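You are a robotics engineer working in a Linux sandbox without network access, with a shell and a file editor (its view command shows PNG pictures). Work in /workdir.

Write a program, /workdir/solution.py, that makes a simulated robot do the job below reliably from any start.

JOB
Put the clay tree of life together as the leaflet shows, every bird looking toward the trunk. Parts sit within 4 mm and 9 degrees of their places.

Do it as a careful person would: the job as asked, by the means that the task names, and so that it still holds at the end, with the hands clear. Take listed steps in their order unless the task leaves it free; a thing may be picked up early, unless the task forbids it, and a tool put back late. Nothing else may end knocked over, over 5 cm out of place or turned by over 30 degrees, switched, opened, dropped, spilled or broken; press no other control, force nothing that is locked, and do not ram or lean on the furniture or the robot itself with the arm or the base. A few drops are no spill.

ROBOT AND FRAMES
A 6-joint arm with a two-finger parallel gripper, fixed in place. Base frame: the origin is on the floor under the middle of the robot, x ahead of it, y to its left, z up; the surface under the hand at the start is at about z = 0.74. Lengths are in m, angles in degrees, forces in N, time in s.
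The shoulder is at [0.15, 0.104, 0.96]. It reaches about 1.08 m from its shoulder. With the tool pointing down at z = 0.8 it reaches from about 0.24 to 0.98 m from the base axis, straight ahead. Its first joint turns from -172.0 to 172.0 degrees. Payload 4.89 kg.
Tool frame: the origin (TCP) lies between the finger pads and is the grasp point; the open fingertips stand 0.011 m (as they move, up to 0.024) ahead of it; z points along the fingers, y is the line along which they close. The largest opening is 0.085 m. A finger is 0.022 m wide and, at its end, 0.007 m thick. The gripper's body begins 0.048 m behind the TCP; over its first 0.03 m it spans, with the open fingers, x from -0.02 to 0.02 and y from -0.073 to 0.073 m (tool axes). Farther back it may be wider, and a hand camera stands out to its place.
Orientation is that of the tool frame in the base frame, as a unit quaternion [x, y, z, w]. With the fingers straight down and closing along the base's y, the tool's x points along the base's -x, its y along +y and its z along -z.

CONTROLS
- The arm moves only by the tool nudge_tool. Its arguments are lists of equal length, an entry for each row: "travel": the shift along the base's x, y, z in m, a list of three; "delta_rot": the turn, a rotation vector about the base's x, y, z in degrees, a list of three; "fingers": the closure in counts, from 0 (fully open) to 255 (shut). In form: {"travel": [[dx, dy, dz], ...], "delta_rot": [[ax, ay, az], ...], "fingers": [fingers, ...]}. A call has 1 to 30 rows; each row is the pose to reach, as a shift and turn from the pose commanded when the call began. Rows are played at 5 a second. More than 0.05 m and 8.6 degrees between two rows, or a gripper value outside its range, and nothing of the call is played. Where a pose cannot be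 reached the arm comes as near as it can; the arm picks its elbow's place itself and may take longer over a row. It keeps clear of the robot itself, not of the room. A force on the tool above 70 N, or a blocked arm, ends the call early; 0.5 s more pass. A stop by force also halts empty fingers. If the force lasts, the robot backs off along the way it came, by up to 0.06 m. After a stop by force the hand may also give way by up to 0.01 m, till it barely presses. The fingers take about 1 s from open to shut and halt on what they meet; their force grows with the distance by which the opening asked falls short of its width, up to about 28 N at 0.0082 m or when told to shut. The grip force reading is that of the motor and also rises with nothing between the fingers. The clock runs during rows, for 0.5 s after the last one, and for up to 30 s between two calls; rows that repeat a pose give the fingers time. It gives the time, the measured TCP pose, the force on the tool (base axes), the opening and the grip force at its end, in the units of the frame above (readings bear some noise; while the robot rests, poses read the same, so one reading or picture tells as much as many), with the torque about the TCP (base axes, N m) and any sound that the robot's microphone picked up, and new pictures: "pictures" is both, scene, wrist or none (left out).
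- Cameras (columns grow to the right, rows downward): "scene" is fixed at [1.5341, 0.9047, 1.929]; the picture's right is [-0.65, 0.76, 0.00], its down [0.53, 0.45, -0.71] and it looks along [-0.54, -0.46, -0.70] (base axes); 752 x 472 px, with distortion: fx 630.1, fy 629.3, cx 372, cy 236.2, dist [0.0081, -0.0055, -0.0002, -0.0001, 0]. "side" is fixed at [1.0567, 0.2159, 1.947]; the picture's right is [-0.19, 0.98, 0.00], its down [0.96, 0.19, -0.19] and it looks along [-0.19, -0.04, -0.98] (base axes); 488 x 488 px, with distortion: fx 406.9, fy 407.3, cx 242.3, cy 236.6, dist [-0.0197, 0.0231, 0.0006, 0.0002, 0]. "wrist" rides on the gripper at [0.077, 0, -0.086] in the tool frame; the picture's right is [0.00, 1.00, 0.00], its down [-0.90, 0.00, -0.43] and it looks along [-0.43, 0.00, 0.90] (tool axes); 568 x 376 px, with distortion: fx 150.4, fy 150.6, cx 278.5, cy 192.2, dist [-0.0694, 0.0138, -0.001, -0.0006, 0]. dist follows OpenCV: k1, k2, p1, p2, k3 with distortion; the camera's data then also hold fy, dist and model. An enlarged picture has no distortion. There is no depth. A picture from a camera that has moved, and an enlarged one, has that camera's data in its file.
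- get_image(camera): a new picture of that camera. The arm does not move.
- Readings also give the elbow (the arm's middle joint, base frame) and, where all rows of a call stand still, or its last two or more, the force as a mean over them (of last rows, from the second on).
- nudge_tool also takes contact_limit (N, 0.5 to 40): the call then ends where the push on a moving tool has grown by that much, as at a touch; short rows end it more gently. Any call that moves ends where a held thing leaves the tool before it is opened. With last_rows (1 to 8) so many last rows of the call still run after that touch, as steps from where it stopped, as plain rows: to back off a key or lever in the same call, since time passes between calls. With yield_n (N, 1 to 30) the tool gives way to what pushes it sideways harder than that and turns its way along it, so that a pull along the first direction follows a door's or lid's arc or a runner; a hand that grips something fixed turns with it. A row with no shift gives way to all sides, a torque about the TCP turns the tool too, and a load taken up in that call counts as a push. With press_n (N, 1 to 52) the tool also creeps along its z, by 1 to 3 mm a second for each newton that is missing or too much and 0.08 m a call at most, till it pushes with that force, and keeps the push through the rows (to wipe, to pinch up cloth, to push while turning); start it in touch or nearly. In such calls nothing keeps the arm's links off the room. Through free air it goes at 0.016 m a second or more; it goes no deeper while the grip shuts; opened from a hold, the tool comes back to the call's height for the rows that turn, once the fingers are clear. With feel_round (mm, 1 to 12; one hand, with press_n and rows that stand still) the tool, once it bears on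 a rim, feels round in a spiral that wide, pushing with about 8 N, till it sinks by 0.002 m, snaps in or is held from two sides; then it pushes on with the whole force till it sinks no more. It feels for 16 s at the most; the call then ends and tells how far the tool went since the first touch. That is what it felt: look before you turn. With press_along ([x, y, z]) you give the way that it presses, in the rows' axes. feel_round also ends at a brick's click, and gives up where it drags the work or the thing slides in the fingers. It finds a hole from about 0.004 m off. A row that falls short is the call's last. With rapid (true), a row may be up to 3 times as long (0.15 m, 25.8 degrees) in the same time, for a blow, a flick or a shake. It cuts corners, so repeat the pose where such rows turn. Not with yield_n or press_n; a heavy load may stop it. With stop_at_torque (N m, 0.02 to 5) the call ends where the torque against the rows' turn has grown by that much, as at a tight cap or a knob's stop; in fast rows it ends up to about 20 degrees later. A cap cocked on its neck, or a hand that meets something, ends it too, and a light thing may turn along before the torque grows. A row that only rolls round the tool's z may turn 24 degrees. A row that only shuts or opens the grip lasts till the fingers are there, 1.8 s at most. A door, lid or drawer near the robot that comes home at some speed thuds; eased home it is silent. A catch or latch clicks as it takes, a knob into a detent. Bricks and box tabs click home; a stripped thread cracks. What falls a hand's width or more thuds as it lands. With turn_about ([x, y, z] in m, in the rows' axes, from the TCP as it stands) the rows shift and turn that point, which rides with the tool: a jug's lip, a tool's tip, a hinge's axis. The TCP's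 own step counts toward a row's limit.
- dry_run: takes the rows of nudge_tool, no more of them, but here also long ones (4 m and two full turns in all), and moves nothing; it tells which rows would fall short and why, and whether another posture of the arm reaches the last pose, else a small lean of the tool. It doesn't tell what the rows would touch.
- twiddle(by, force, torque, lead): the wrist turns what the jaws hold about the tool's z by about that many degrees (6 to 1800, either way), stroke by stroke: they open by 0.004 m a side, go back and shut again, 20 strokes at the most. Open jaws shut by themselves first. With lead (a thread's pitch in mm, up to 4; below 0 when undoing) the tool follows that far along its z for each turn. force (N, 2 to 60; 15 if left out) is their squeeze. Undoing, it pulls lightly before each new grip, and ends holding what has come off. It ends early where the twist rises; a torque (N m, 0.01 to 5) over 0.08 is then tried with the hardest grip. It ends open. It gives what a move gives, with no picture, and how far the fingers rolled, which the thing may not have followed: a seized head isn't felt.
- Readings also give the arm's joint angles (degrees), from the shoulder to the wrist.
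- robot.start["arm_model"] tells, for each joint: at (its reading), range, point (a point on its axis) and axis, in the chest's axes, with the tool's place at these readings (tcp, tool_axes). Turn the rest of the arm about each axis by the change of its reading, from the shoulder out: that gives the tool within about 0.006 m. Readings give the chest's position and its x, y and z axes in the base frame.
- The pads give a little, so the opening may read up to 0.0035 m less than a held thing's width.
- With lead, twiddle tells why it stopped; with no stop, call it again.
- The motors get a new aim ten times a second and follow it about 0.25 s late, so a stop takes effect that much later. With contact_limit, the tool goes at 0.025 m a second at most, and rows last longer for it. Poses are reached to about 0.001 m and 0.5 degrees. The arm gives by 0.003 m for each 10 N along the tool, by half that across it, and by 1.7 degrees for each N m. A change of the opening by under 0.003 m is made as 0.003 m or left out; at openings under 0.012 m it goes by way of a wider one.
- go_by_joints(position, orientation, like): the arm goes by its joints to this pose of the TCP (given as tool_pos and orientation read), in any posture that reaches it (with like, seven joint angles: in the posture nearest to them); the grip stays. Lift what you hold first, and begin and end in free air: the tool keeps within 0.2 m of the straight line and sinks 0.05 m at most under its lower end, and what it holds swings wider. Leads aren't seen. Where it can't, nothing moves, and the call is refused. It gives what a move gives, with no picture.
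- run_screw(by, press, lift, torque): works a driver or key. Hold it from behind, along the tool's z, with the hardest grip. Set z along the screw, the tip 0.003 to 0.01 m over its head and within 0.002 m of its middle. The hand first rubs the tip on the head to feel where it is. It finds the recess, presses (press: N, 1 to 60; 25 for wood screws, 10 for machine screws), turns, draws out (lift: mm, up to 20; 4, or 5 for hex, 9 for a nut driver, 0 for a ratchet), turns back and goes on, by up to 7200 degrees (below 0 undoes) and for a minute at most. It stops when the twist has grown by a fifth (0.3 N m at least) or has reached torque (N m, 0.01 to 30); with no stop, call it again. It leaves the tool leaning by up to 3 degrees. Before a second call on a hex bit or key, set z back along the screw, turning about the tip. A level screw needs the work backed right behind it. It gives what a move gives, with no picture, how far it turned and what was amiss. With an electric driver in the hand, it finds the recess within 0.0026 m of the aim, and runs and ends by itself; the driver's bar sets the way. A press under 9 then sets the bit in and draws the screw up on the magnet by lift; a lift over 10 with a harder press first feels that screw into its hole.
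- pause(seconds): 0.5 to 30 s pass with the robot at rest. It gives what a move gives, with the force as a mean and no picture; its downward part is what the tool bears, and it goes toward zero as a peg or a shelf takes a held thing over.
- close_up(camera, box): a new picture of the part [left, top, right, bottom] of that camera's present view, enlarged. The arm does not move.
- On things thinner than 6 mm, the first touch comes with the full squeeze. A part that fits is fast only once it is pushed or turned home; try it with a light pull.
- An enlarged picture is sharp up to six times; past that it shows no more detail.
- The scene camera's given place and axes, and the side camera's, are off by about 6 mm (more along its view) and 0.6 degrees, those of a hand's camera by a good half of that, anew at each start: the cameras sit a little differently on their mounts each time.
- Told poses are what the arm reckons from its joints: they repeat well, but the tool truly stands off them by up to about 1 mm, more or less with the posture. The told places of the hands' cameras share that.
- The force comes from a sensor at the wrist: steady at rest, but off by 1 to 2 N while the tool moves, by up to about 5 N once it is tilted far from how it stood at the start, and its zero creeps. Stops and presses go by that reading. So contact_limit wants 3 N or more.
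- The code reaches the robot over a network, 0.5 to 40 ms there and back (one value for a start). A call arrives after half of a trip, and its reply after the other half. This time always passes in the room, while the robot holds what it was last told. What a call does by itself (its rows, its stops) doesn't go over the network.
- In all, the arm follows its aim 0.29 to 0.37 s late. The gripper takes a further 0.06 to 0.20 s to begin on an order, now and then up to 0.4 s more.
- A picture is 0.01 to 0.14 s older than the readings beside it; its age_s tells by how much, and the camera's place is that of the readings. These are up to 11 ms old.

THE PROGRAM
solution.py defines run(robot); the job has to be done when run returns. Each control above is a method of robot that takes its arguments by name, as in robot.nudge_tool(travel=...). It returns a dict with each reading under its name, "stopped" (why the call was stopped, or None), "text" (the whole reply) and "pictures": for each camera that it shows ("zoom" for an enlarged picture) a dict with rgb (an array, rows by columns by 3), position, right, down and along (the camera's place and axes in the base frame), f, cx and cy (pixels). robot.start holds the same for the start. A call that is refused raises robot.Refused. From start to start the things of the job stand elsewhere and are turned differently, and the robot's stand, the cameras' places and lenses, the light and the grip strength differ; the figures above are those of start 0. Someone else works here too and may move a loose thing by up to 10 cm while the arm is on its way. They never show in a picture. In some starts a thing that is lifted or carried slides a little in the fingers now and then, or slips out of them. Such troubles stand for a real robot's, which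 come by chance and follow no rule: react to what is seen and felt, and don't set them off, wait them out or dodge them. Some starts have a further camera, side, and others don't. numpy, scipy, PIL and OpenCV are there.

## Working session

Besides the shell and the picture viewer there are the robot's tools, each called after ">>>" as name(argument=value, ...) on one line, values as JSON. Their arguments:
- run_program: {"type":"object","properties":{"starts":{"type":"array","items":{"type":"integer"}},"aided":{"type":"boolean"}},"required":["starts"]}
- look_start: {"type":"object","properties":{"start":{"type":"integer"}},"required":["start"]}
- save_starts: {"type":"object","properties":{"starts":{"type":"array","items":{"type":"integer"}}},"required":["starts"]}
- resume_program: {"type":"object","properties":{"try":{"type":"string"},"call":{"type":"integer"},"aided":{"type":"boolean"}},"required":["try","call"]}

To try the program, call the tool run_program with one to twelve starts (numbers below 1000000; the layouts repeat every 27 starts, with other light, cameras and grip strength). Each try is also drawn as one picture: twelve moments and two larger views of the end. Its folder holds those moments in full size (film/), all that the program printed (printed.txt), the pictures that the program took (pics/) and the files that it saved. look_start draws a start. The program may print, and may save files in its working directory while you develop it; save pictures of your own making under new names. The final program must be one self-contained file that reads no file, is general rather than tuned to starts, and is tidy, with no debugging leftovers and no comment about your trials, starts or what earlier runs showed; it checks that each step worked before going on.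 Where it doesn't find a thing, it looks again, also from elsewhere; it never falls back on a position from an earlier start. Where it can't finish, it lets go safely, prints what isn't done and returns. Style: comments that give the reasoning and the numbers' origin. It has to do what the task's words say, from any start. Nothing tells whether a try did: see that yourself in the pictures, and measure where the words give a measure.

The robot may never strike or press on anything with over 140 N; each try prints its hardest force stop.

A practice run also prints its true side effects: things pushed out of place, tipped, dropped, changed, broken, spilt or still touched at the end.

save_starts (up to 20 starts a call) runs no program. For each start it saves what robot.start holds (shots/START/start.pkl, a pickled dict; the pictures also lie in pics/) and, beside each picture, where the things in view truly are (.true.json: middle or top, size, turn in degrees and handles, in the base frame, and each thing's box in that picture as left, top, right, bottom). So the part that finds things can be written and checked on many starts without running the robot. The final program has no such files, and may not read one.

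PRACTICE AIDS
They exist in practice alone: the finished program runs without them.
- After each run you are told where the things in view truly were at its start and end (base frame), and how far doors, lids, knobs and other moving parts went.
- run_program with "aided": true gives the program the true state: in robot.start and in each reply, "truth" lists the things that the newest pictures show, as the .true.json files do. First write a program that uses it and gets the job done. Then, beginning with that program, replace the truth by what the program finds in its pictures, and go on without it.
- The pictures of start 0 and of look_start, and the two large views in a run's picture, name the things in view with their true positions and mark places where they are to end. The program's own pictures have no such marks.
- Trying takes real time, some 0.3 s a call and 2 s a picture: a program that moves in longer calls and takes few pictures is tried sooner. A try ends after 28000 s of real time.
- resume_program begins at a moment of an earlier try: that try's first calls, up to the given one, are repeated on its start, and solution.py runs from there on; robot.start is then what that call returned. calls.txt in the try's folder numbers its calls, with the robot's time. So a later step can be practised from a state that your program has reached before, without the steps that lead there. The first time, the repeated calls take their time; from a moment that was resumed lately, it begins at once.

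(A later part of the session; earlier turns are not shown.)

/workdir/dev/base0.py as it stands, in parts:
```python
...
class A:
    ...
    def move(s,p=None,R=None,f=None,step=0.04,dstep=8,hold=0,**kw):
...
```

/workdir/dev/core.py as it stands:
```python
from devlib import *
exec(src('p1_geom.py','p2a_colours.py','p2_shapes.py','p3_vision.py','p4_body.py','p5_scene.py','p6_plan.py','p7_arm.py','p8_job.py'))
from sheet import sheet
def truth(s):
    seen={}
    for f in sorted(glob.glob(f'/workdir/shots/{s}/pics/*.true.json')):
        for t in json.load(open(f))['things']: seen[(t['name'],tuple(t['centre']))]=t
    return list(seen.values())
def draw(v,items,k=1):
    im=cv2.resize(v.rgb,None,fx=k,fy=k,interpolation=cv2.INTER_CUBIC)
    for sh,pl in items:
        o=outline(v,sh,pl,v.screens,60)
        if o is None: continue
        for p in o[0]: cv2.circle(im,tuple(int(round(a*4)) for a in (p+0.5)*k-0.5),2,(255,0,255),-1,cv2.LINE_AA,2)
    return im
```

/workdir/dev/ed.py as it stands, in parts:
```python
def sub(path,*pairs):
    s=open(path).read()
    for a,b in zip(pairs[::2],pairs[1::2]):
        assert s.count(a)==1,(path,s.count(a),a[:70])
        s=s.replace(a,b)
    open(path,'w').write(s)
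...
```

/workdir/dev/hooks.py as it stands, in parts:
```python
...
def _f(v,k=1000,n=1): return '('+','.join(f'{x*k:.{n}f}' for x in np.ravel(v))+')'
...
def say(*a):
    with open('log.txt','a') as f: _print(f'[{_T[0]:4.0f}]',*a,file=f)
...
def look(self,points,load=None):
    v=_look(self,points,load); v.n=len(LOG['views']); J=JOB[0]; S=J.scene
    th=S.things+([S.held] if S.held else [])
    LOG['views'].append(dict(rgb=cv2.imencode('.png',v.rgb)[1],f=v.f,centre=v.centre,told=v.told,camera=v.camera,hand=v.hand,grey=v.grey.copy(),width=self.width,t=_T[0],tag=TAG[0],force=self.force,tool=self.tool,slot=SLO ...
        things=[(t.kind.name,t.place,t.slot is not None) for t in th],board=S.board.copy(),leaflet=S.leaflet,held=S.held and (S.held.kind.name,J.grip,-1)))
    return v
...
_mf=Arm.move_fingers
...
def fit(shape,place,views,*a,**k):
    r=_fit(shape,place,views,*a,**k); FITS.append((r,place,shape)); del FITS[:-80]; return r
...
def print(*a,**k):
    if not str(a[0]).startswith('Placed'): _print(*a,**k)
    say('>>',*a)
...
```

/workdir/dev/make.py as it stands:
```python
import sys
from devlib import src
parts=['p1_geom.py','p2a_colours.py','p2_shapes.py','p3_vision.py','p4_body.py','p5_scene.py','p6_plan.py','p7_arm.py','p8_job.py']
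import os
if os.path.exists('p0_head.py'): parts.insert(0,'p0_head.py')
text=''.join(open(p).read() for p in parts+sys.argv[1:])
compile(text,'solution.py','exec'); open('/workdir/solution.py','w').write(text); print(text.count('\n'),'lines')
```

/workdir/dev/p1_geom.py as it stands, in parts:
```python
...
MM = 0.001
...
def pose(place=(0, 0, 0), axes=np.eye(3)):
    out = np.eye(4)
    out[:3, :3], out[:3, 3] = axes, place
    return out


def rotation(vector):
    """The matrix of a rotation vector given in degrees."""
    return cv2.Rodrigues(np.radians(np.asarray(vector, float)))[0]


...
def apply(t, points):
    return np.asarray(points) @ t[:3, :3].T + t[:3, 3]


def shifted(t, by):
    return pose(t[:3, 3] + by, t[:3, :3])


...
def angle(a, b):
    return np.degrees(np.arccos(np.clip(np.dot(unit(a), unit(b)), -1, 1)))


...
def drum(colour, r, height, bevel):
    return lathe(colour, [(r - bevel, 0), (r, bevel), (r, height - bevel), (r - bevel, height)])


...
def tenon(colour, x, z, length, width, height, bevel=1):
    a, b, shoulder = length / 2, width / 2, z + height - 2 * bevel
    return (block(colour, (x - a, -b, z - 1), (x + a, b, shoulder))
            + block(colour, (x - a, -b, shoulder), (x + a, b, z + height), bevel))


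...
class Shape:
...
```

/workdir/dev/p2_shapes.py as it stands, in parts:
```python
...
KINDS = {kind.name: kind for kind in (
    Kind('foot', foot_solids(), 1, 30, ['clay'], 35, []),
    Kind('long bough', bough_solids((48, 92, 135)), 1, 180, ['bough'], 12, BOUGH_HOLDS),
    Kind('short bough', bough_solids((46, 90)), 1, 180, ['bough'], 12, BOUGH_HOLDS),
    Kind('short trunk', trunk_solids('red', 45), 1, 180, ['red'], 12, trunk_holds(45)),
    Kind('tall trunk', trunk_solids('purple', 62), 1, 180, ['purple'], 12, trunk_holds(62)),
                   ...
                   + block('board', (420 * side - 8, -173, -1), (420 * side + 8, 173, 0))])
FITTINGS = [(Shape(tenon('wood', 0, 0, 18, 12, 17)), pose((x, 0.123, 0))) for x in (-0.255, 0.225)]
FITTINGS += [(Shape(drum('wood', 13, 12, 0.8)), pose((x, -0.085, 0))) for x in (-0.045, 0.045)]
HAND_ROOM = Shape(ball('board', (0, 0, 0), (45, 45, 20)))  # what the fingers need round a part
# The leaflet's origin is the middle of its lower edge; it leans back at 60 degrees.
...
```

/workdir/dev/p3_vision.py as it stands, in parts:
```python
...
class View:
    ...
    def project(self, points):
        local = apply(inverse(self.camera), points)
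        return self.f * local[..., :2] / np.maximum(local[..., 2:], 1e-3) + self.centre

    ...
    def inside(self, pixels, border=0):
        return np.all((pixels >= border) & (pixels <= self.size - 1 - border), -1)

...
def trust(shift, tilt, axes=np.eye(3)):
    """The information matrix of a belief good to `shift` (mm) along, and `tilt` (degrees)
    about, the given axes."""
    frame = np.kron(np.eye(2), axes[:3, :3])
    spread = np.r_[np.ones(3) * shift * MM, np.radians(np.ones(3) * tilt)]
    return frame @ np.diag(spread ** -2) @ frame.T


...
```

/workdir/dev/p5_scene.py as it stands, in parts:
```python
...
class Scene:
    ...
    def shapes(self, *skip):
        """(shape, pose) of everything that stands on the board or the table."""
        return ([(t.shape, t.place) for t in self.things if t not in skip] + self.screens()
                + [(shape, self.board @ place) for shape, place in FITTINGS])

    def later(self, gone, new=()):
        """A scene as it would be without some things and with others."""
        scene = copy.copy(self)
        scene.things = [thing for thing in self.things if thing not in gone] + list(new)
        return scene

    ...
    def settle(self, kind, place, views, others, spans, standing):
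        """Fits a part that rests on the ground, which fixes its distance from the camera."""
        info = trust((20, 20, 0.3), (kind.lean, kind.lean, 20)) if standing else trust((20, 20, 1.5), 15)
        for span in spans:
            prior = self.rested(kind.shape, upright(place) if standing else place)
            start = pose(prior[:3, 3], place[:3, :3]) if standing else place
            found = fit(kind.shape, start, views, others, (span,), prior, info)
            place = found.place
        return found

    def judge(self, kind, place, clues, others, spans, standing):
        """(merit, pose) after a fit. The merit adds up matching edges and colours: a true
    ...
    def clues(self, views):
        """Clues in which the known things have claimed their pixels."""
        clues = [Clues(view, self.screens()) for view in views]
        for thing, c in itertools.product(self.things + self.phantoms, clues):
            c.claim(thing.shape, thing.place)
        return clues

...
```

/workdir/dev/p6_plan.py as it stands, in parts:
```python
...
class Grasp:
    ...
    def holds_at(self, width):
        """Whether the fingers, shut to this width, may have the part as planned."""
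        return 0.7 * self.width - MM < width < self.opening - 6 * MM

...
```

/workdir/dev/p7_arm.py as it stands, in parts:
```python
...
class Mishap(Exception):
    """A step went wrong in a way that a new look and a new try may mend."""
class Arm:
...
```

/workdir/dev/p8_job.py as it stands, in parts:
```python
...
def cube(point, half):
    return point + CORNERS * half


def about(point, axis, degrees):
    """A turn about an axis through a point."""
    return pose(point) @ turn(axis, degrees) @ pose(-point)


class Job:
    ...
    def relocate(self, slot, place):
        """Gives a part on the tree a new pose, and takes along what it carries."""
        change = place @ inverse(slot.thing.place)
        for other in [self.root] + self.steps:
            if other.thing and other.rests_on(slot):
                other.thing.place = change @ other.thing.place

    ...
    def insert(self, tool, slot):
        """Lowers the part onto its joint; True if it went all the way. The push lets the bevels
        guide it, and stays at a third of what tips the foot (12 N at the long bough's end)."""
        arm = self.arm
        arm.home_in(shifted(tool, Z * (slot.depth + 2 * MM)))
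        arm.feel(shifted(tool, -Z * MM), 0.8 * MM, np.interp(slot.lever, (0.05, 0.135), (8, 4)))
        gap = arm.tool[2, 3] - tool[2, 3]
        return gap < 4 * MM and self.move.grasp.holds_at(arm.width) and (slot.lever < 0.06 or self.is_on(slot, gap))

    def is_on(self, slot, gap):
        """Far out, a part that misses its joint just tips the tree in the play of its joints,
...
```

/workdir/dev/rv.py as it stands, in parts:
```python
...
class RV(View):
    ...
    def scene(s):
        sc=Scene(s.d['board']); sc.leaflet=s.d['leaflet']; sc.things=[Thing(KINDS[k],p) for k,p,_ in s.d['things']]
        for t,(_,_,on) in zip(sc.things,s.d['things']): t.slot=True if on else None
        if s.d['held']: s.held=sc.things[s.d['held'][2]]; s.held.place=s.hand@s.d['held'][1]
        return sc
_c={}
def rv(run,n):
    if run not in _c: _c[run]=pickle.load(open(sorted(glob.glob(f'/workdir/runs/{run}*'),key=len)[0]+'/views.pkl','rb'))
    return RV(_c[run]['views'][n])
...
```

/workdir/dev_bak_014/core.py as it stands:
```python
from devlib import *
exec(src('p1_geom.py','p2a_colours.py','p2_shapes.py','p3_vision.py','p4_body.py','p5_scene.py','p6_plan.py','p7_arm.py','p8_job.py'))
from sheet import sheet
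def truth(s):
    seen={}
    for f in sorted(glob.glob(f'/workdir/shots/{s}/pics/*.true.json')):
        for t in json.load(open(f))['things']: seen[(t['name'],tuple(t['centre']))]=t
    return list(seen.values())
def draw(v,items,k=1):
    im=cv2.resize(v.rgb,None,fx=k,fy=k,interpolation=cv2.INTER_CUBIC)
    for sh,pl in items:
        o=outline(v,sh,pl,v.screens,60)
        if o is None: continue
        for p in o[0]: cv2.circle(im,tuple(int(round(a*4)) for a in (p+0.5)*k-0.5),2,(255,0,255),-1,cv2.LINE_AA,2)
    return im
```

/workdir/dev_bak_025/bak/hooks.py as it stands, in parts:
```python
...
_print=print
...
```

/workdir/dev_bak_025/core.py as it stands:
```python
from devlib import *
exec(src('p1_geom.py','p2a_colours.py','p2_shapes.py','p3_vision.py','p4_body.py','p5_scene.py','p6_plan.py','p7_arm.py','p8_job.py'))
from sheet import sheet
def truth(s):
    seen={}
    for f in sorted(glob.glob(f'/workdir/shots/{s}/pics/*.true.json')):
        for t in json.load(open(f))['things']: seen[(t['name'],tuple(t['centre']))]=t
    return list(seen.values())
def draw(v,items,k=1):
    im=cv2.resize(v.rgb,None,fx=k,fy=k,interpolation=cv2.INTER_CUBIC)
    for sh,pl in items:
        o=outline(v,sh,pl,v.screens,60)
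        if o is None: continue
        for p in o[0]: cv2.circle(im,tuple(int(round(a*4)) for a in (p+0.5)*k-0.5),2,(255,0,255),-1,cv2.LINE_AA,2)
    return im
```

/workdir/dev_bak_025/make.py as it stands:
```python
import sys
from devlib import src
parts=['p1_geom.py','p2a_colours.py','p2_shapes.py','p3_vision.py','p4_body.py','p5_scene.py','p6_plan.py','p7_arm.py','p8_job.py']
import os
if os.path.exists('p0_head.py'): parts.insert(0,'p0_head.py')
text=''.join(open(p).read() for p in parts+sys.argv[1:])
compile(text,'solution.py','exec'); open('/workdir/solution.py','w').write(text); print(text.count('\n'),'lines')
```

View /tmp/m.png

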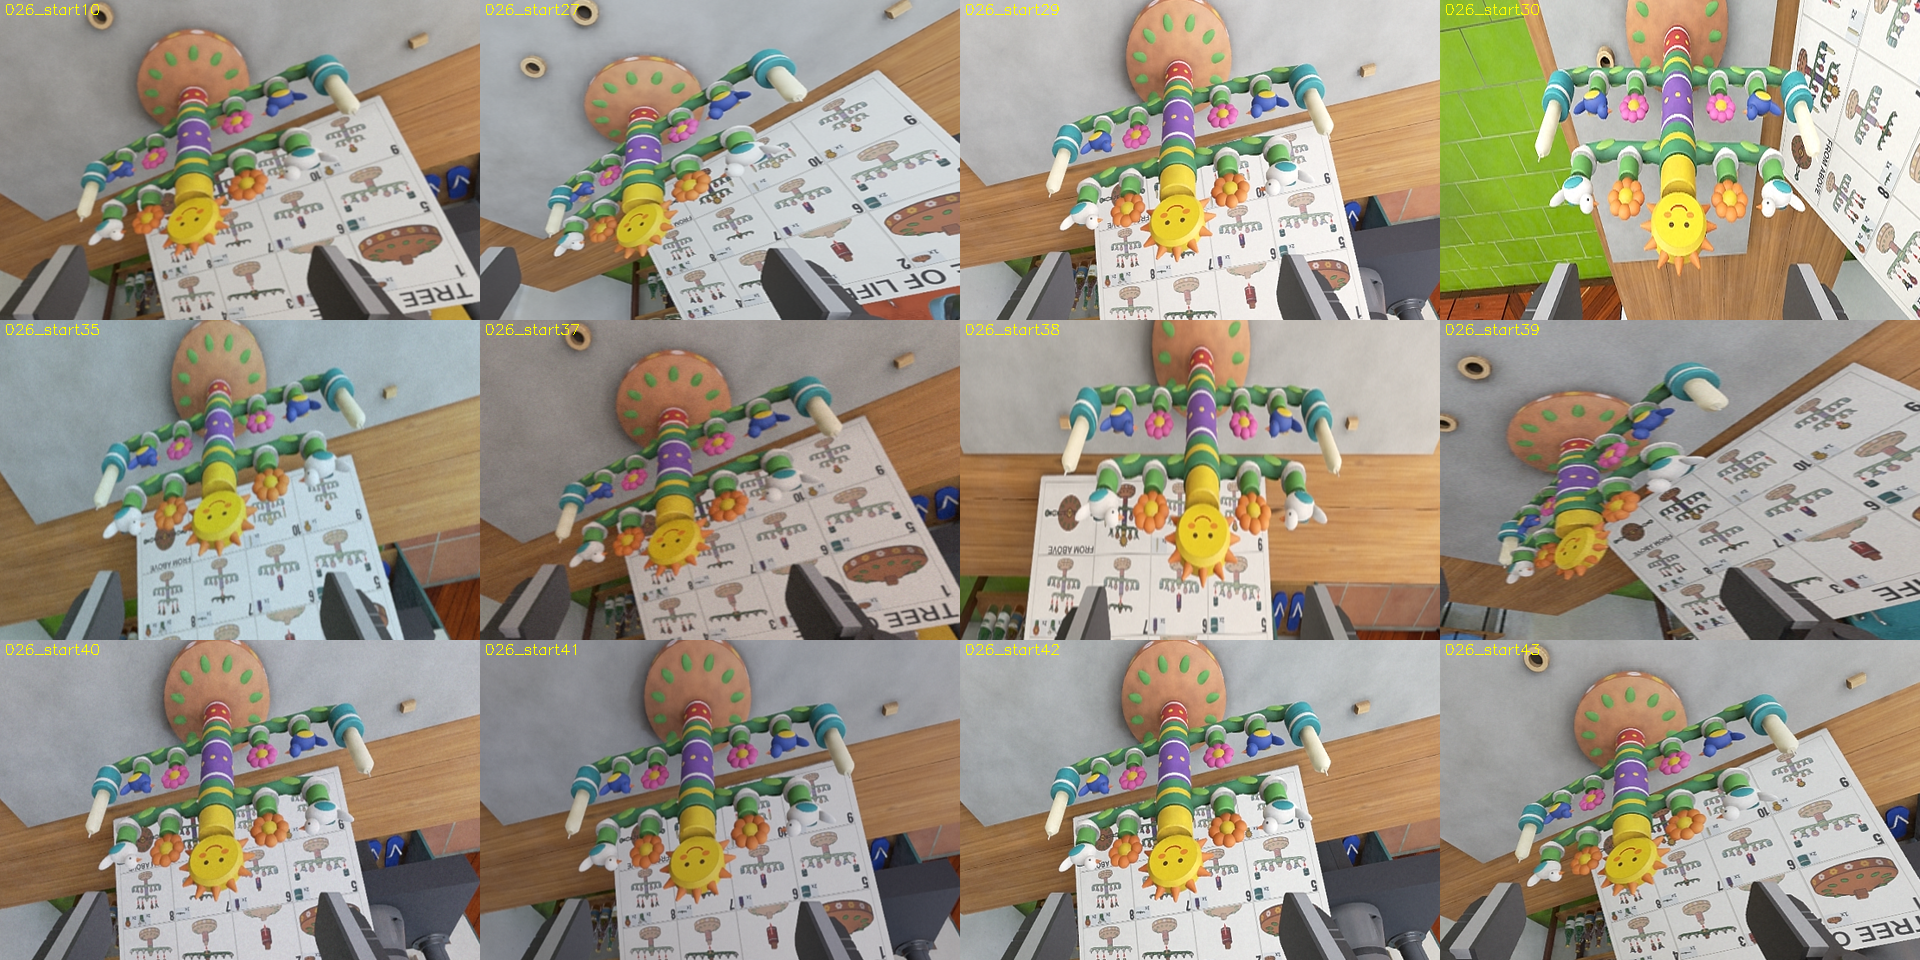

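```bash
cd /workdir/dev; export OMP_NUM_THREADS=1 OPENBLAS_NUM_THREADS=1; cat rv.py; python rv.py 3 026_start30:92,92r,93,94,95,96,96r,97,98
```

```text
from core import *
class RV(View):
    def __init__(s,d):
        s.rgb=cv2.imdecode(d['rgb'],1); s.f=d['f']; s.centre=d['centre']; s.told=d['told']; s.camera=d['camera']; s.hand=d['hand']; s.grey=d['grey']
        s.size=np.array(s.rgb.shape[1::-1]); s.screens=[(hand_shape(round(d['width']/MM)),s.hand)]; s.d=d
    def scene(s):
        sc=Scene(s.d['board']); sc.leaflet=s.d['leaflet']; sc.things=[Thing(KINDS[k],p) for k,p,_ in s.d['things']]
        for t,(_,_,on) in zip(sc.things,s.d['things']): t.slot=True if on else None
        if s.d['held']: s.held=sc.things[s.d['held'][2]]; s.held.place=s.hand@s.d['held'][1]
        return sc
_c={}
def rv(run,n):
    if run not in _c: _c[run]=pickle.load(open(sorted(glob.glob(f'/workdir/runs/{run}*'),key=len)[0]+'/views.pkl','rb'))
    return RV(_c[run]['views'][n])
def over(v,k=1):
    im=cv2.resize(v.rgb,None,fx=k,fy=k,interpolation=cv2.INTER_CUBIC); sc=v.scene(); sh=sc.shapes()
    for i,(s,p) in enumerate(sh):
        if s is LEAFLET: continue
        o=outline(v,s,p,v.screens+sh[:i]+sh[i+1:],60)
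        if o is None: continue
        for q in o[0]: cv2.circle(im,tuple(int(round(a*4)) for a in (q+0.5)*k-0.5),2,(255,0,255),-1,cv2.LINE_AA,2)
    return im
if __name__=='__main__':
    L=[]
    for a in sys.argv[2:]:
        run,ns=a.split(':')
        for n in ns.split(','):
            raw=n.endswith('r'); v=rv(run,int(n.rstrip('r'))); L.append(dict(rgb=v.rgb if raw else over(v),name=f'{run} v{n} t={v.d["t"]:.0f}'))
    sheet(L,'/tmp/m.png',int(sys.argv[1]),crop=False)
```

View /tmp/m.png

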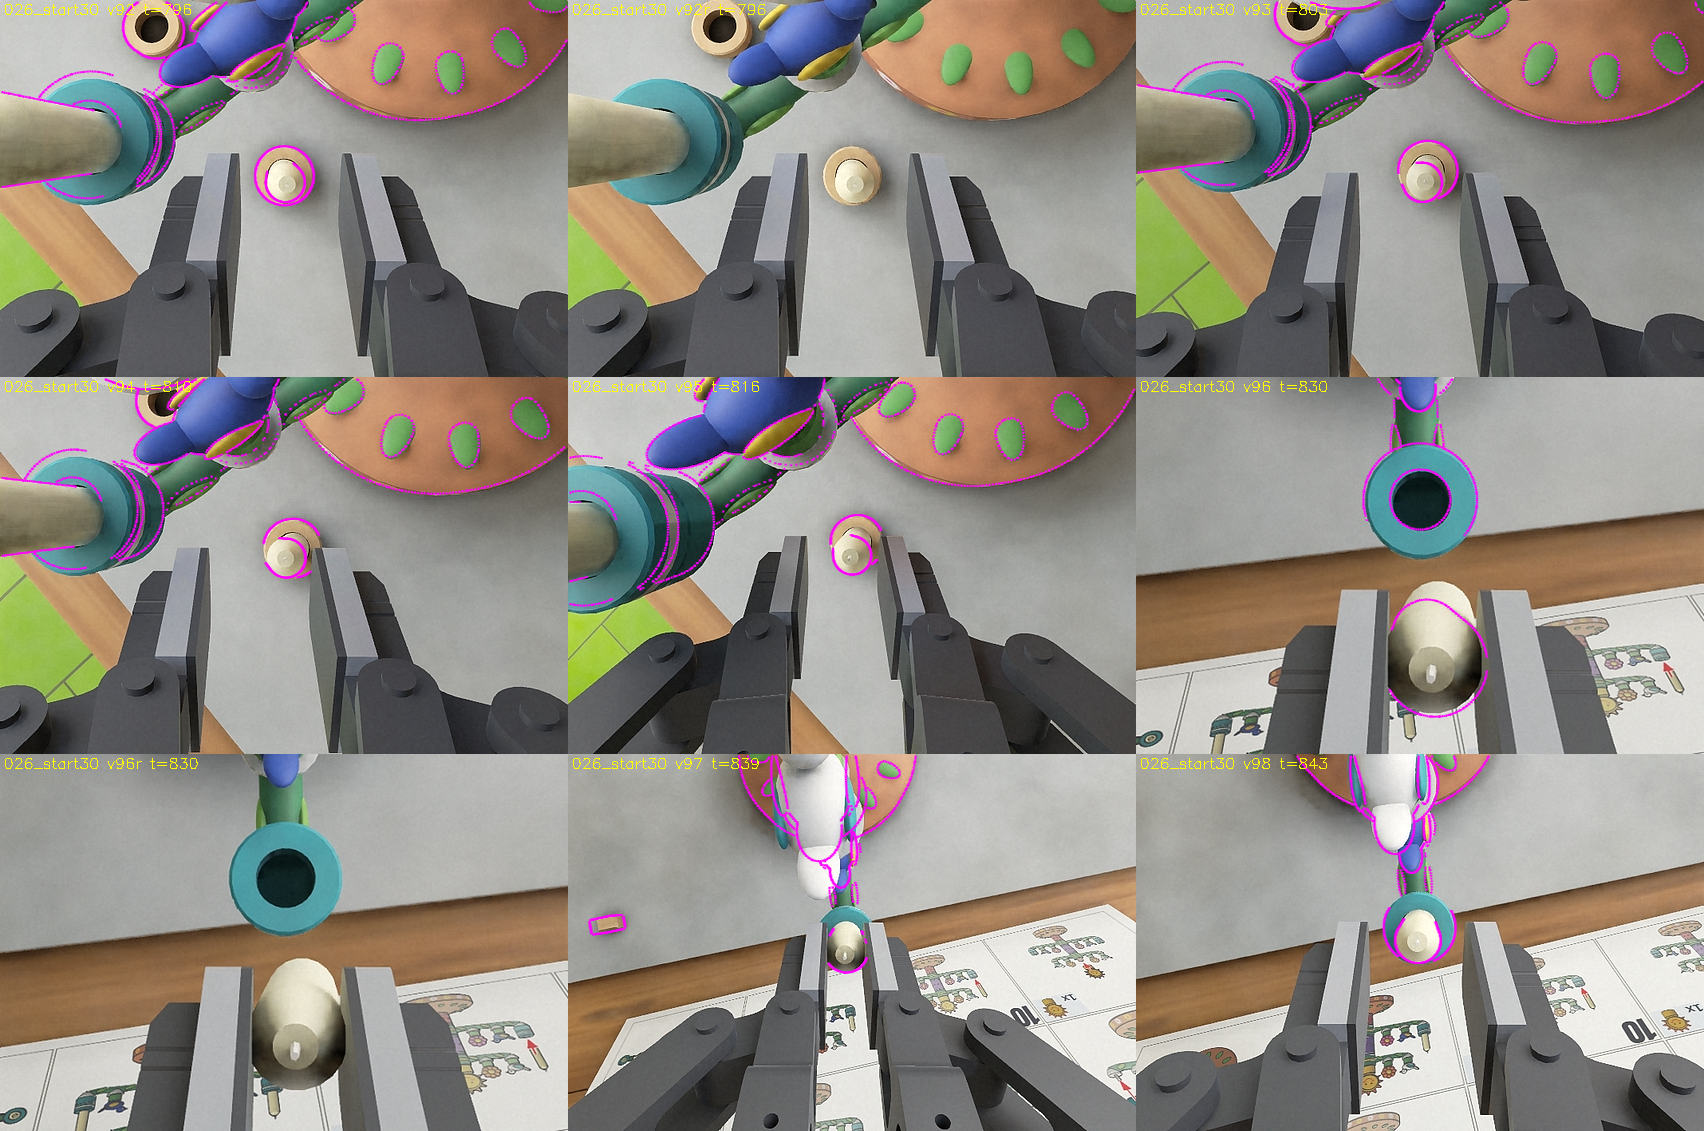

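```bash
cd /workdir/dev; export OMP_NUM_THREADS=1 OPENBLAS_NUM_THREADS=1; cat > t_x.py <<'E'
from rv import *
from rv import _c
for d in sorted(glob.glob('/workdir/runs/02[56]_start*')):
    run=os.path.basename(d); rv(run,0); V=_c[run]['views']; out=[]
    for i,v in enumerate(V):
        if v['held'] and v['held'][0]=='candle' and not V[i-1]['held']:
            p=V[i-1]; B=p['board']; H=[(B@pl)[:3,3] for _,pl in FITTINGS[2:]]
            c=min((t[1] for t in p['things'] if t[0]=='candle' and not t[2]),key=lambda c:np.linalg.norm(c[:3,3]-p['hand'][:3,3]))
            h=min(H,key=lambda h:np.linalg.norm(h-c[:3,3]))
            out.append(f'{np.round(B[:3,:3].T@(c[:3,3]-h)*1000,1)} t{angle(c[:3,2],Z):.1f}')
    print(run,out); _c.clear()
E
python t_x.py
```

```text
025_start12 ['[ 0.3 -0.2 -0. ] t0.2', '[-0.1 -0.3  0. ] t0.2']
025_start14 ['[-0.   0.4 -0. ] t0.2', '[-0.4  0.1 -0. ] t0.5']
025_start15 ['[-0.7  0.2 -0. ] t0.5', '[-0.3  0.5 -0. ] t0.3']
025_start16 ['[-0.7  0.4  0. ] t0.0', '[-1.4  0.1  0. ] t0.4']
025_start17 ['[-0.6  0.1 -0. ] t0.2', '[-0.9  0.1 -0. ] t0.4']
025_start18 ['[0.2 0.1 0. ] t0.0', '[ 0.4  0.  -0. ] t0.2']
025_start19 ['[-0.2  0.   0. ] t0.1', '[-235.1  145.    -0. ] t0.6', '[-0.2  0.1  0. ] t0.2']
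025_start20 ['[-0.8  0.2 -0. ] t0.2', '[-0.7 -0.4 -0.1] t0.6']
025_start21 ['[-0.1  0.1  0. ] t0.0', '[0.4 0.3 0. ] t0.3']
025_start22 ['[ 0.2 -0.1 -0. ] t0.2', '[-0.1  0.2  0. ] t0.3']
025_start23 ['[-0.2  0.3  0. ] t0.1', '[ 0.3 -0.2  0. ] t0.1']
025_start24 ['[ 0.3 -0.7  0. ] t0.3', '[-0.4 -0.1  0. ] t0.1']
026_start10 ['[-0.7  0.1  0. ] t0.2', '[-0.6  0.1  0. ] t0.2']
026_start27 ['[-0.4  0.5  0. ] t0.2', '[-0.4  0.1 -0. ] t0.6']
026_start29 ['[ 0.1 -0.4 -0. ] t0.2', '[ 0.3 -0.   0. ] t0.3']
026_start30 ['[-0.2  0.3  0. ] t0.3', '[-1.2 -6.9  2.2] t6.7']
026_start35 ['[ 0.   0.2 -0. ] t0.1', '[ 0.2 -0.3  0. ] t0.2']
026_start37 ['[-0.5  0.1  0. ] t0.1', '[-0.3  0.  -0. ] t0.4']
026_start38 ['[-0.1 -0.   0. ] t0.3', '[ 0.4 -0.2 -0. ] t0.3']
026_start39 ['[0.3 0.3 0. ] t0.1', '[-0.2 -0.2  0. ] t0.4']
026_start40 ['[-0.2  0.   0. ] t0.1', '[0.1 0.  0. ] t0.4']
026_start41 ['[-0.7  0.6  0. ] t0.1', '[-0.4 -0.2  0. ] t0.2']
026_start42 ['[ 0.4  0.1 -0. ] t0.0', '[-0. -0.  0.] t0.2']
026_start43 ['[ 0.5  0.5 -0. ] t0.5', '[-0.2  0.  -0. ] t0.5']
```

```bash
cd /workdir/dev; export OMP_NUM_THREADS=1 OPENBLAS_NUM_THREADS=1; cat ed.py core.py; python - <<'E'
from ed import *
sub('p2_shapes.py',"""FITTINGS = [(Shape(tenon('wood', 0, 0, 18, 12, 17)), pose((x, 0.123, 0))) for x in (-0.255, 0.225)]
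FITTINGS += [(Shape(drum('wood', 13, 12, 0.8)), pose((x, -0.085, 0))) for x in (-0.045, 0.045)]
""","""HOLDERS = [(x, -0.085, 0) for x in (-0.045, 0.045)]
FITTINGS = [(Shape(tenon('wood', 0, 0, 18, 12, 17)), pose((x, 0.123, 0))) for x in (-0.255, 0.225)]
FITTINGS += [(Shape(drum('wood', 13, 12, 0.8)), pose(holder)) for holder in HOLDERS]
""")
sub('p5_scene.py',"""        \"\"\"Fits a part that rests on the ground, which fixes its distance from the camera.\"\"\"
""","""        \"\"\"Fits a part that rests on the ground, which fixes its distance from the camera.\"\"\"
        for holder in apply(self.board, HOLDERS):
            # From above, a candle is hard to tell from its pale holder; but that fixes its lower end.
            if standing and kind.name == 'candle' and np.linalg.norm(holder - place[:3, 3]) < 13 * MM:
                return fit(kind.shape, pose(holder), views, others, (2, 1), info=trust((0.5, 0.5, 0.3), 0.7))
""")
E
cat > t_x.py <<'E'
from rv import *
from rv import _c
for d in sorted(glob.glob('/workdir/runs/02[56]_start*')):
    run=os.path.basename(d); rv(run,0); V=_c[run]['views']; out=[]
    ids=[i-2 for i,v in enumerate(V) if v['held'] and v['held'][0]=='candle' and not V[i-1]['held']]
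    if run=='026_start30': ids+=[92,93]
    for i in ids:
        v=rv(run,i); sc=v.scene()
        t=min((t for t in sc.things if t.kind.name=='candle' and not t.slot),key=lambda c:np.linalg.norm(c.place[:3,3]-v.hand[:3,3]))
        o=sc.later([t]); m,p=o.judge(t.kind,t.place,o.clues([v]),o.shapes(),(5,3,2,1),True)
        old=[x[1] for x in V[i+1]['things'] if x[0]=='candle']; old=min(old,key=lambda q:np.linalg.norm(q[:3,3]-p[:3,3]))
        out.append(f'm{m:.2f} t{angle(p[:3,2],Z):.1f} d45 {np.round((apply(p,(0,0,.045))-apply(old,(0,0,.045)))*1000,1)}')
    print(run,out); _c.clear()
E
python t_x.py
```

```text
def sub(path,*pairs):
    s=open(path).read()
    for a,b in zip(pairs[::2],pairs[1::2]):
        assert s.count(a)==1,(path,s.count(a),a[:70])
        s=s.replace(a,b)
    open(path,'w').write(s)
def cut(path,start,end,new):
    s=open(path).read(); assert s.count(start)==1,(path,start); a=s.index(start); b=s.index(end,a+1) if end else len(s)
    open(path,'w').write(s[:a]+new+s[b:])
from devlib import *
exec(src('p1_geom.py','p2a_colours.py','p2_shapes.py','p3_vision.py','p4_body.py','p5_scene.py','p6_plan.py','p7_arm.py','p8_job.py'))
from sheet import sheet
def truth(s):
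    seen={}
    for f in sorted(glob.glob(f'/workdir/shots/{s}/pics/*.true.json')):
        for t in json.load(open(f))['things']: seen[(t['name'],tuple(t['centre']))]=t
    return list(seen.values())
def draw(v,items,k=1):
    im=cv2.resize(v.rgb,None,fx=k,fy=k,interpolation=cv2.INTER_CUBIC)
    for sh,pl in items:
        o=outline(v,sh,pl,v.screens,60)
        if o is None: continue
        for p in o[0]: cv2.circle(im,tuple(int(round(a*4)) for a in (p+0.5)*k-0.5),2,(255,0,255),-1,cv2.LINE_AA,2)
    return im
025_start12 ['m1.45 t0.2 d45 [-0.  -0.1  0. ]', 'm1.46 t0.1 d45 [-0.  0. -0.]']
025_start14 ['m1.46 t0.1 d45 [ 0.  0. -0.]', 'm1.41 t0.1 d45 [ 0.   0.1 -0. ]']
025_start15 ['m1.41 t0.6 d45 [ 0.  0. -0.]', 'm1.42 t0.1 d45 [ 0.   0.1 -0. ]']
025_start16 ['m1.42 t0.5 d45 [ 0.   0.1 -0. ]', 'm1.43 t0.6 d45 [0.1 0.2 0. ]']
025_start17 ['m1.45 t0.3 d45 [ 0.  0. -0.]', 'm1.41 t0.3 d45 [0.1 0.1 0. ]']
025_start18 ['m1.44 t0.1 d45 [-0. -0. -0.]', 'm1.42 t0.2 d45 [-0.  -0.1 -0. ]']
025_start19 ['m1.44 t0.1 d45 [-0. -0.  0.]', 'm1.41 t0.6 d45 [0. 0. 0.]', 'm1.47 t0.3 d45 [ 0.  0. -0.]']
025_start20 ['m1.44 t0.6 d45 [ 0.   0.1 -0.1]', 'm1.44 t0.1 d45 [-0.   0.1  0. ]']
025_start21 ['m1.46 t0.1 d45 [ 0.  0. -0.]', 'm1.43 t0.2 d45 [ 0.  0. -0.]']
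025_start22 ['m0.90 t0.0 d45 [-0. -0.  0.]', 'm1.20 t0.1 d45 [ 0.  0. -0.]']
025_start23 ['m1.44 t0.2 d45 [ 0.   0.1 -0. ]', 'm1.43 t0.3 d45 [-0. -0. -0.]']
025_start24 ['m1.43 t0.4 d45 [-0.1 -0.   0. ]', 'm1.41 t0.1 d45 [0. 0. 0.]']
026_start10 ['m1.39 t0.3 d45 [0.  0.1 0. ]', 'm1.38 t0.2 d45 [0.1 0.1 0. ]']
026_start27 ['m1.40 t0.4 d45 [ 0.   0.1 -0. ]', 'm1.42 t0.3 d45 [ 0.   0.1 -0. ]']
026_start29 ['m1.35 t0.2 d45 [-0. -0. -0.]', 'm1.39 t0.4 d45 [-0.  -0.  -0.1]']
026_start30 ['m1.42 t0.3 d45 [ 0.   0.1 -0. ]', 'm1.37 t0.2 d45 [-1.4  0.5 -1.9]', 'm1.27 t0.2 d45 [-2.8  0.2  0.1]', 'm1.30 t0.4 d45 [-1.8  0.8  0.3]']
026_start35 ['m1.33 t0.1 d45 [ 0. -0.  0.]', 'm1.36 t0.3 d45 [-0.1 -0.  -0. ]']
026_start37 ['m1.45 t0.4 d45 [ 0.   0.1 -0. ]', 'm1.42 t0.2 d45 [ 0.  0. -0.]']
026_start38 ['m1.28 t0.2 d45 [-0.  0.  0.]', 'm1.42 t0.2 d45 [-0. -0. -0.]']
026_start39 ['m1.45 t0.0 d45 [-0. -0. -0.]', 'm1.45 t0.1 d45 [-0.1  0.   0. ]']
026_start40 ['m1.45 t0.2 d45 [ 0.  0. -0.]', 'm1.41 t0.3 d45 [-0.  -0.  -0.1]']
026_start41 ['m1.47 t0.5 d45 [ 0.1  0.1 -0.1]', 'm1.42 t0.0 d45 [ 0.  0. -0.]']
026_start42 ['m1.46 t0.3 d45 [-0.  -0.1  0. ]', 'm1.42 t0.1 d45 [ 0.  0. -0.]']
026_start43 ['m1.42 t0.1 d45 [-0.  -0.1 -0. ]', 'm1.37 t0.2 d45 [ 0.  0. -0.]']
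```

```bash
cd /workdir/dev; export OMP_NUM_THREADS=1 OPENBLAS_NUM_THREADS=1; cat > t_x.py <<'E'
from rv import *
from rv import _c
for d in sorted(glob.glob('/workdir/runs/026_start*')):
    run=os.path.basename(d); rv(run,0); V=_c[run]['views']; out=[]
    first=min(i for i,v in enumerate(V) if v['held'] and v['held'][0]=='candle')
    for i in range(first,len(V)):
        v=rv(run,i); sc=v.scene()
        for h in apply(sc.board,HOLDERS):
            if all(np.linalg.norm(t.place[:3,3]-h)>0.01 for t in sc.things) and v.inside(v.project(h+Z*0.03),10):
                m,p=sc.judge(KINDS['candle'],pose(h),sc.clues([v]),sc.shapes(),(5,3,2,1),True); out.append(round(float(m),2))
    print(run,out); _c.clear()
E
python t_x.py
```

```text
026_start10 [0.03, 0.01, 0.02, -0.05, 0.0, -0.1, -0.06, -0.03, -0.08, -0.08, -0.05, 0.1, 0.12, 0.24]
026_start27 [0.02, -0.0, 0.03, 0.05, 0.0, -0.11, -0.08, -0.11, -0.1, -0.08, -0.05, 0.09, 0.11, 0.27, 0.18]
026_start29 [0.05, 0.01, 0.04, 0.1, 0.0, -0.1, -0.06, -0.09, -0.08, -0.09, -0.05, 0.15, 0.15]
026_start30 [0.07, 0.07, 0.09, 0.0, 0.06, 0.07, -0.0, 0.05, 0.2, 0.16, -0.07, 0.01, 0.02, 0.06, 0.03]
026_start35 [0.04, 0.02, 0.07, -0.04, -0.08, -0.04, -0.07, 0.0, -0.04, 0.04, -0.02, 0.17, 0.16, 0.44]
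026_start37 [0.0, -0.02, 0.01, -0.03, 0.09, -0.06, -0.03, 0.05, -0.07, -0.08, -0.04, 0.07, 0.06, 0.17]
026_start38 [0.02, 0.01, 0.04, -0.07, -0.08, 0.02, 0.11, 0.12]
026_start39 [0.05, 0.01, 0.03, 0.02, 0.02, -0.07, -0.06, 0.01, -0.08, -0.11, -0.07, 0.09, 0.09, 0.19, 0.08]
026_start40 [0.03, 0.02, 0.03, 0.08, 0.0, -0.09, -0.01, -0.05, -0.06, -0.09, -0.02, 0.13, 0.16]
026_start41 [-0.0, 0.01, 0.03, -0.02, 0.0, -0.1, -0.06, -0.09, -0.09, -0.08, -0.06, 0.13, 0.15]
026_start42 [0.03, -0.0, 0.02, 0.11, 0.03, -0.1, -0.06, -0.06, -0.08, -0.09, -0.07, 0.09, 0.11]
026_start43 [0.04, 0.0, 0.06, 0.04, 0.0, -0.07, -0.02, -0.12, -0.08, -0.08, -0.04, 0.05, 0.05, 0.2]
```

```bash
cd /workdir/runs; for f in 0[12]*/log.txt; do grep -B4 -E "left the tool|not in the fingers|no longer where|come into the way|slid too far" $f | grep -E "TAKE|Looking" | cut -c1-110 | sed "s|^|${f%%/*} |"; done | tail -70; grep -h "^\[.*load" 02[3-6]*/log.txt | awk -F'[(,)]' '{ if (($2>3||$2<-3)||($4>3||$4<-3)) print }' | cut -c1-120
```

```text
010_start5 [1005.2] >> Looking again: the long bough is no longer where it was.
013_start5 [  94] TAKE short trunk at (0.726,-0.013,0.782) tilt 0 cost 0.1 az 225 pitch 0 w 34 manner 0 way 90 to (0.692,
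013_start5 [  98] >> Looking again: the short trunk is no longer where it was.
014_start10 [ 839] TAKE candle at (0.803,0.079,0.786) tilt 0 cost 0.5 az 75 pitch -10 w 14 manner 0 way 90 to (0.678,-0.01
014_start10 [ 848] >> Looking again: the candle is no longer where it was.
014_start10 [ 872] TAKE candle at (0.805,0.077,0.785) tilt 0 cost 0.5 az 30 pitch -10 w 14 manner 0 way 90 to (0.679,-0.01
014_start10 [ 882] >> Looking again: the candle is no longer where it was.
014_start10 [ 927] TAKE candle at (0.804,0.080,0.785) tilt 0 cost 0.5 az 30 pitch -10 w 14 manner 0 way 90 to (0.679,-0.01
014_start10 [ 932] >> Looking again: the candle is no longer where it was.
014_start10 [ 956] TAKE candle at (0.805,0.077,0.785) tilt 0 cost 0.5 az 30 pitch -10 w 14 manner 0 way 90 to (0.679,-0.01
014_start10 [ 966] >> Looking again: the candle is no longer where it was.
014_start10 [ 990] TAKE candle at (0.805,0.076,0.785) tilt 0 cost 0.5 az 15 pitch -10 w 14 manner 0 way 90 to (0.679,-0.01
014_start10 [1001] >> Looking again: the candle is no longer where it was.
014_start10 [1024] TAKE candle at (0.805,0.077,0.785) tilt 0 cost 0.5 az 15 pitch -10 w 14 manner 0 way 90 to (0.679,-0.01
014_start10 [1034] >> Looking again: the candle is no longer where it was.
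024_start10 [ 775] TAKE candle at (0.805,0.076,0.786) tilt 5 cost 0.5 az 135 pitch -10 w 14 manner 0 way 90 to (0.676,-0.0
024_start10 [ 786] >> Looking again: the candle is no longer where it was.
024_start10 [ 831] TAKE candle at (0.804,0.080,0.786) tilt 1 cost 0.5 az 60 pitch -10 w 14 manner 0 way 90 to (0.676,-0.01
024_start10 [ 836] >> Looking again: the candle is no longer where it was.
024_start10 [ 879] TAKE candle at (0.803,0.080,0.786) tilt 0 cost 0.4 az 45 pitch -10 w 14 manner 0 way 90 to (0.676,-0.01
024_start10 [ 884] >> Looking again: the candle is no longer where it was.
024_start10 [ 908] TAKE candle at (0.805,0.077,0.786) tilt 0 cost 0.4 az 15 pitch -10 w 14 manner 0 way 90 to (0.676,-0.01
024_start10 [ 919] >> Looking again: the candle is no longer where it was.
024_start10 [ 963] TAKE candle at (0.804,0.079,0.786) tilt 0 cost 0.4 az 90 pitch -10 w 14 manner 0 way 90 to (0.676,-0.01
024_start10 [ 969] >> Looking again: the candle is no longer where it was.
024_start10 [1013] TAKE candle at (0.804,0.080,0.786) tilt 1 cost 0.4 az 45 pitch -10 w 14 manner 0 way 90 to (0.676,-0.01
024_start10 [1018] >> Looking again: the candle is no longer where it was.
024_start2 [ 420] TAKE cup at (0.808,0.381,0.767) tilt 0 cost 0.1 az 60 pitch 0 w 28 manner 0 way 90 to (0.631,0.141,0.86
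024_start2 [ 435] >> Looking again: the cup is no longer where it was.
024_start28 [ 342] TAKE cup at (0.781,-0.131,0.768) tilt 0 cost 0.1 az 0 pitch 0 w 28 manner 0 way 90 to (0.631,-0.011,0.8
024_start28 [ 357] >> Looking again: the cup is no longer where it was.
024_start3 [ 329] TAKE cup at (0.688,-0.029,0.767) tilt 0 cost 0.2 az 30 pitch 0 w 28 manner 0 way 90 to (0.785,0.214,0.8
024_start3 [ 343] >> Looking again: the cup is no longer where it was.
024_start35 [ 642] TAKE tall trunk at (0.938,0.202,0.792) tilt 0 cost 0.5 az 165 pitch -10 w 34 manner 0 way 102 to (0.741
024_start35 [ 664] >> Looking again: a move was stopped: stopped in row 8: the held thing left the tool; the commanded pos
024_start36 [ 263] >> Looking again: the short trunk is not in the fingers as it should be.
025_start12 [ 908] TAKE sun at (0.776,-0.014,0.790) tilt 0 cost 0.1 az 180 pitch 0 w 14 manner 0 way 90 to (0.737,0.266,0.
025_start12 [ 926] >> Looking again: a move was stopped: stopped in row 8: the held thing left the tool; the commanded pos
025_start14 [ 605] TAKE sun at (0.713,0.581,0.790) tilt 0 cost 0.1 az 0 pitch 0 w 14 manner 0 way 90 to (0.636,0.218,0.961
025_start14 [ 625] >> Looking again: a move was stopped: stopped in row 12: the held thing left the tool; the commanded po
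025_start15 [ 335] TAKE cup at (0.799,0.480,0.768) tilt 0 cost 0.1 az 0 pitch 0 w 28 manner 0 way 90 to (0.644,0.403,0.864
025_start15 [ 350] >> Looking again: the cup is no longer where it was.
026_start29 [ 618] TAKE short bough at (0.572,0.573,0.775) tilt 0 cost 0.1 az 0 pitch 0 w 12 manner 0 way 90 to (0.629,0.2
026_start29 [ 632] >> Looking again: the short bough is no longer where it was.
026_start35 [ 253] TAKE short trunk at (0.760,0.015,0.783) tilt 0 cost 0.1 az 165 pitch 0 w 34 manner 0 way 90 to (0.741,0
026_start35 [ 266] >> Looking again: the short trunk is no longer where it was.
026_start37 [  87] TAKE short trunk at (0.814,0.252,0.783) tilt 0 cost 0.0 az 285 pitch 0 w 34 manner 0 way 90 to (0.678,0
026_start37 [ 106] >> Looking again: a move was stopped: stopped in row 9: the held thing left the tool; the commanded pos
026_start37 [ 130] TAKE short trunk at (0.814,0.243,0.783) tilt 0 cost 0.0 az 270 pitch 0 w 34 manner 0 way 90 to (0.678,0
026_start37 [ 158] >> Looking again: a move was stopped: stopped in row 12: the held thing left the tool; the commanded po
026_start38 [ 146] TAKE short trunk at (0.879,0.336,0.783) tilt 0 cost 0.4 az 180 pitch 0 w 12 manner 0 way 90 to (0.535,0
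026_start38 [ 163] >> Looking again: the short trunk is no longer where it was.
[ 754]    load v96 (0.2,-0.2,-4.2)(-0.0,-0.5,-0.6) 0.68/463 0.92/444 0.92/447 w 14.1
[ 850]    load v103 (-0.1,-0.5,4.5)(-0.2,0.9,-0.5) 0.37/437 0.78/392 0.80/385 w 17.7
[ 890]    load v108 (-0.1,-0.3,5.1)(-0.2,1.0,-0.7) 0.16/450 0.53/383 0.50/378 w 17.7
[ 153]    load v19 (0.0,-0.0,3.3)(0.0,0.0,0.2) 0.77/494 0.96/477 0.96/477 w 17.7
[ 436]    load v53 (0.1,-0.3,-4.2)(0.0,-0.1,0.1) 0.58/379 0.99/365 0.97/370 w 12.0
[ 310]    load v49 (0.1,0.3,-20.7)(0.3,-0.5,0.5) 0.07/450 0.97/463 0.17/402 w 34.0
[ 420]    load v62 (0.0,0.1,4.0)(-0.2,0.0,-0.1) 0.67/491 0.93/475 0.93/478 w 17.6
[ 539]    load v76 (-0.1,0.3,3.4)(0.0,0.4,-0.6) 0.64/414 0.93/408 0.92/402 w 17.6
[ 412]    load v45 (0.1,-0.7,3.1)(0.0,0.3,0.0) 0.73/478 0.91/474 0.92/474 w 17.7
[ 146]    load v19 (0.0,0.1,4.5)(0.1,0.2,0.0) 0.66/497 0.98/470 0.98/470 w 17.6
[ 299]    load v37 (-0.0,0.5,-4.0)(1.3,-0.1,1.1) 0.65/496 0.91/501 0.91/502 w 27.6
[ 789]    load v91 (0.1,0.3,-6.0)(-0.1,-1.0,-0.2) 0.49/473 0.99/459 1.00/464 w 13.9
[ 672]    load v81 (4.5,3.9,-0.1)(-0.7,0.5,-1.3) 0.17/320 0.26/358 0.39/335 w 14.1
[ 543]    load v65 (0.0,-0.1,4.4)(0.2,0.3,-0.2) 0.36/477 0.77/472 0.72/473 w 17.6
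[ 260]    load v29 (0.0,-0.3,-3.6)(0.1,-0.1,0.0) 0.61/360 0.97/365 0.97/374 w 12.0
[ 414]    load v46 (-0.1,0.1,3.4)(0.2,1.0,-0.2) 0.63/416 0.92/398 0.92/396 w 17.6
[ 538]    load v63 (-0.3,0.1,-3.1)(0.1,-0.1,-3.0) 0.62/439 0.89/449 0.88/452 w 33.2
[ 710]    load v95 (-0.1,-0.5,-5.7)(0.4,0.2,0.6) 0.43/370 0.91/381 0.92/384 w 36.1
[ 830]    load v96 (-4.2,0.0,3.3)(0.7,3.3,5.5) 0.70/262 0.59/300 0.85/279 w 14.4
[ 115]    load v15 (0.1,-0.0,-3.4)(0.1,-0.3,0.1) 0.54/497 0.89/495 0.89/495 w 14.0
[ 560]    load v73 (-0.0,0.1,-5.0)(0.0,-0.2,0.0) 0.55/365 0.93/370 0.93/370 w 12.0
[ 684]    load v85 (-0.1,-0.1,8.4)(0.3,1.9,0.2) 0.33/418 0.76/369 0.62/388 w 17.6
[  99]    load v11 (-0.0,0.4,4.4)(-0.1,1.4,-0.1) 0.57/437 0.64/428 0.64/431 w 17.6
[ 609]    load v71 (0.0,-0.5,4.6)(-0.1,0.1,0.2) 0.73/478 0.96/465 0.96/466 w 17.6
```

```bash
cd /workdir/dev; export OMP_NUM_THREADS=1 OPENBLAS_NUM_THREADS=1; python - <<'E'
from ed import *
sub('p8_job.py',"""        return gap < 4 * MM and self.move.grasp.holds_at(arm.width) and (slot.lever < 0.06 or self.is_on(slot, gap))
""","""        if gap > 4 * MM or not self.move.grasp.holds_at(arm.width):
            return False
        if slot.parent is self.root:  # the bare foot is a loose thing too, and may have been moved just now
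            foot = self.scene.foot
            view = arm.look(cube(foot.centre, (0.065, 0.065, 0.03)), self.load)
            return fit(foot.shape, foot.place, [view], (), (2, 1), info=trust(1, 1)).agreement > 0.35
        return slot.lever < 0.06 or self.is_on(slot, gap)
""")
E
cat > hooks_inj.py <<'E'

# ---- injected faults (practice only) ----
INJ=dict(rng=None,plan={},foot=False)
def _plan(J):
    if INJ['rng'] is None:
        rng=INJ['rng']=np.random.default_rng(int(abs(J.arm.shoulder.sum()+J.scene.foot.place[:3,3].sum())*1e6))
        for i in rng.choice(17,3,replace=False): INJ['plan'][int(i)]=float(rng.choice([rng.uniform(0.15,0.9),rng.uniform(0.15,0.9),1.0]))
        INJ['foot']=rng.random()<0.5
        say('INJECT plan',INJ['plan'],INJ['foot'])
_follow=Arm.follow
def follow(self,path,pace=0.04):
    J=JOB[0]
    if SLOT[0] and J.scene.held and len(path)>50:
        _plan(J); i=J.steps.index(SLOT[0])
        if i in INJ['plan']:
            share=INJ['plan'].pop(i); _follow(self,path[:int(len(path)*share)],pace)
            p=self.tool@J.grip
            _print(f'INJECTED drop of {J.scene.held.kind.name} at',_f(p[:3,3],1,3),'share',round(share,2)); say('INJECT drop',_f(p[:3,3],1,3))
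            _mf(self,J.move.grasp.width+0.012); _mf(self,0)
            raise Mishap('injected slip')
    _follow(self,path,pace)
Arm.follow=follow
_insert=Job.insert
def insert(self,tool,slot):
    _plan(self)
    if INJ['foot'] and slot.parent is self.root:
        INJ['foot']=False; rng=INJ['rng']; c=self.scene.foot.place[:3,3]
        ch=pose(rotation(Z*rng.uniform(0,360))@X*rng.uniform(0.03,0.08))@about(c,Z,rng.uniform(-25,25))
        _print('INJECTED foot belief shift',_f((ch@self.scene.foot.place)[:3,3]-c))
        self.relocate(self.root,ch@self.scene.foot.place); tool[:]=ch@tool
        _follow(self.arm,[shifted(tool,Z*0.055)],0.015)
    return _insert(self,tool,slot)
Job.insert=insert
E
python make.py hooks.py hooks_inj.py
```

```text
2365 lines
```

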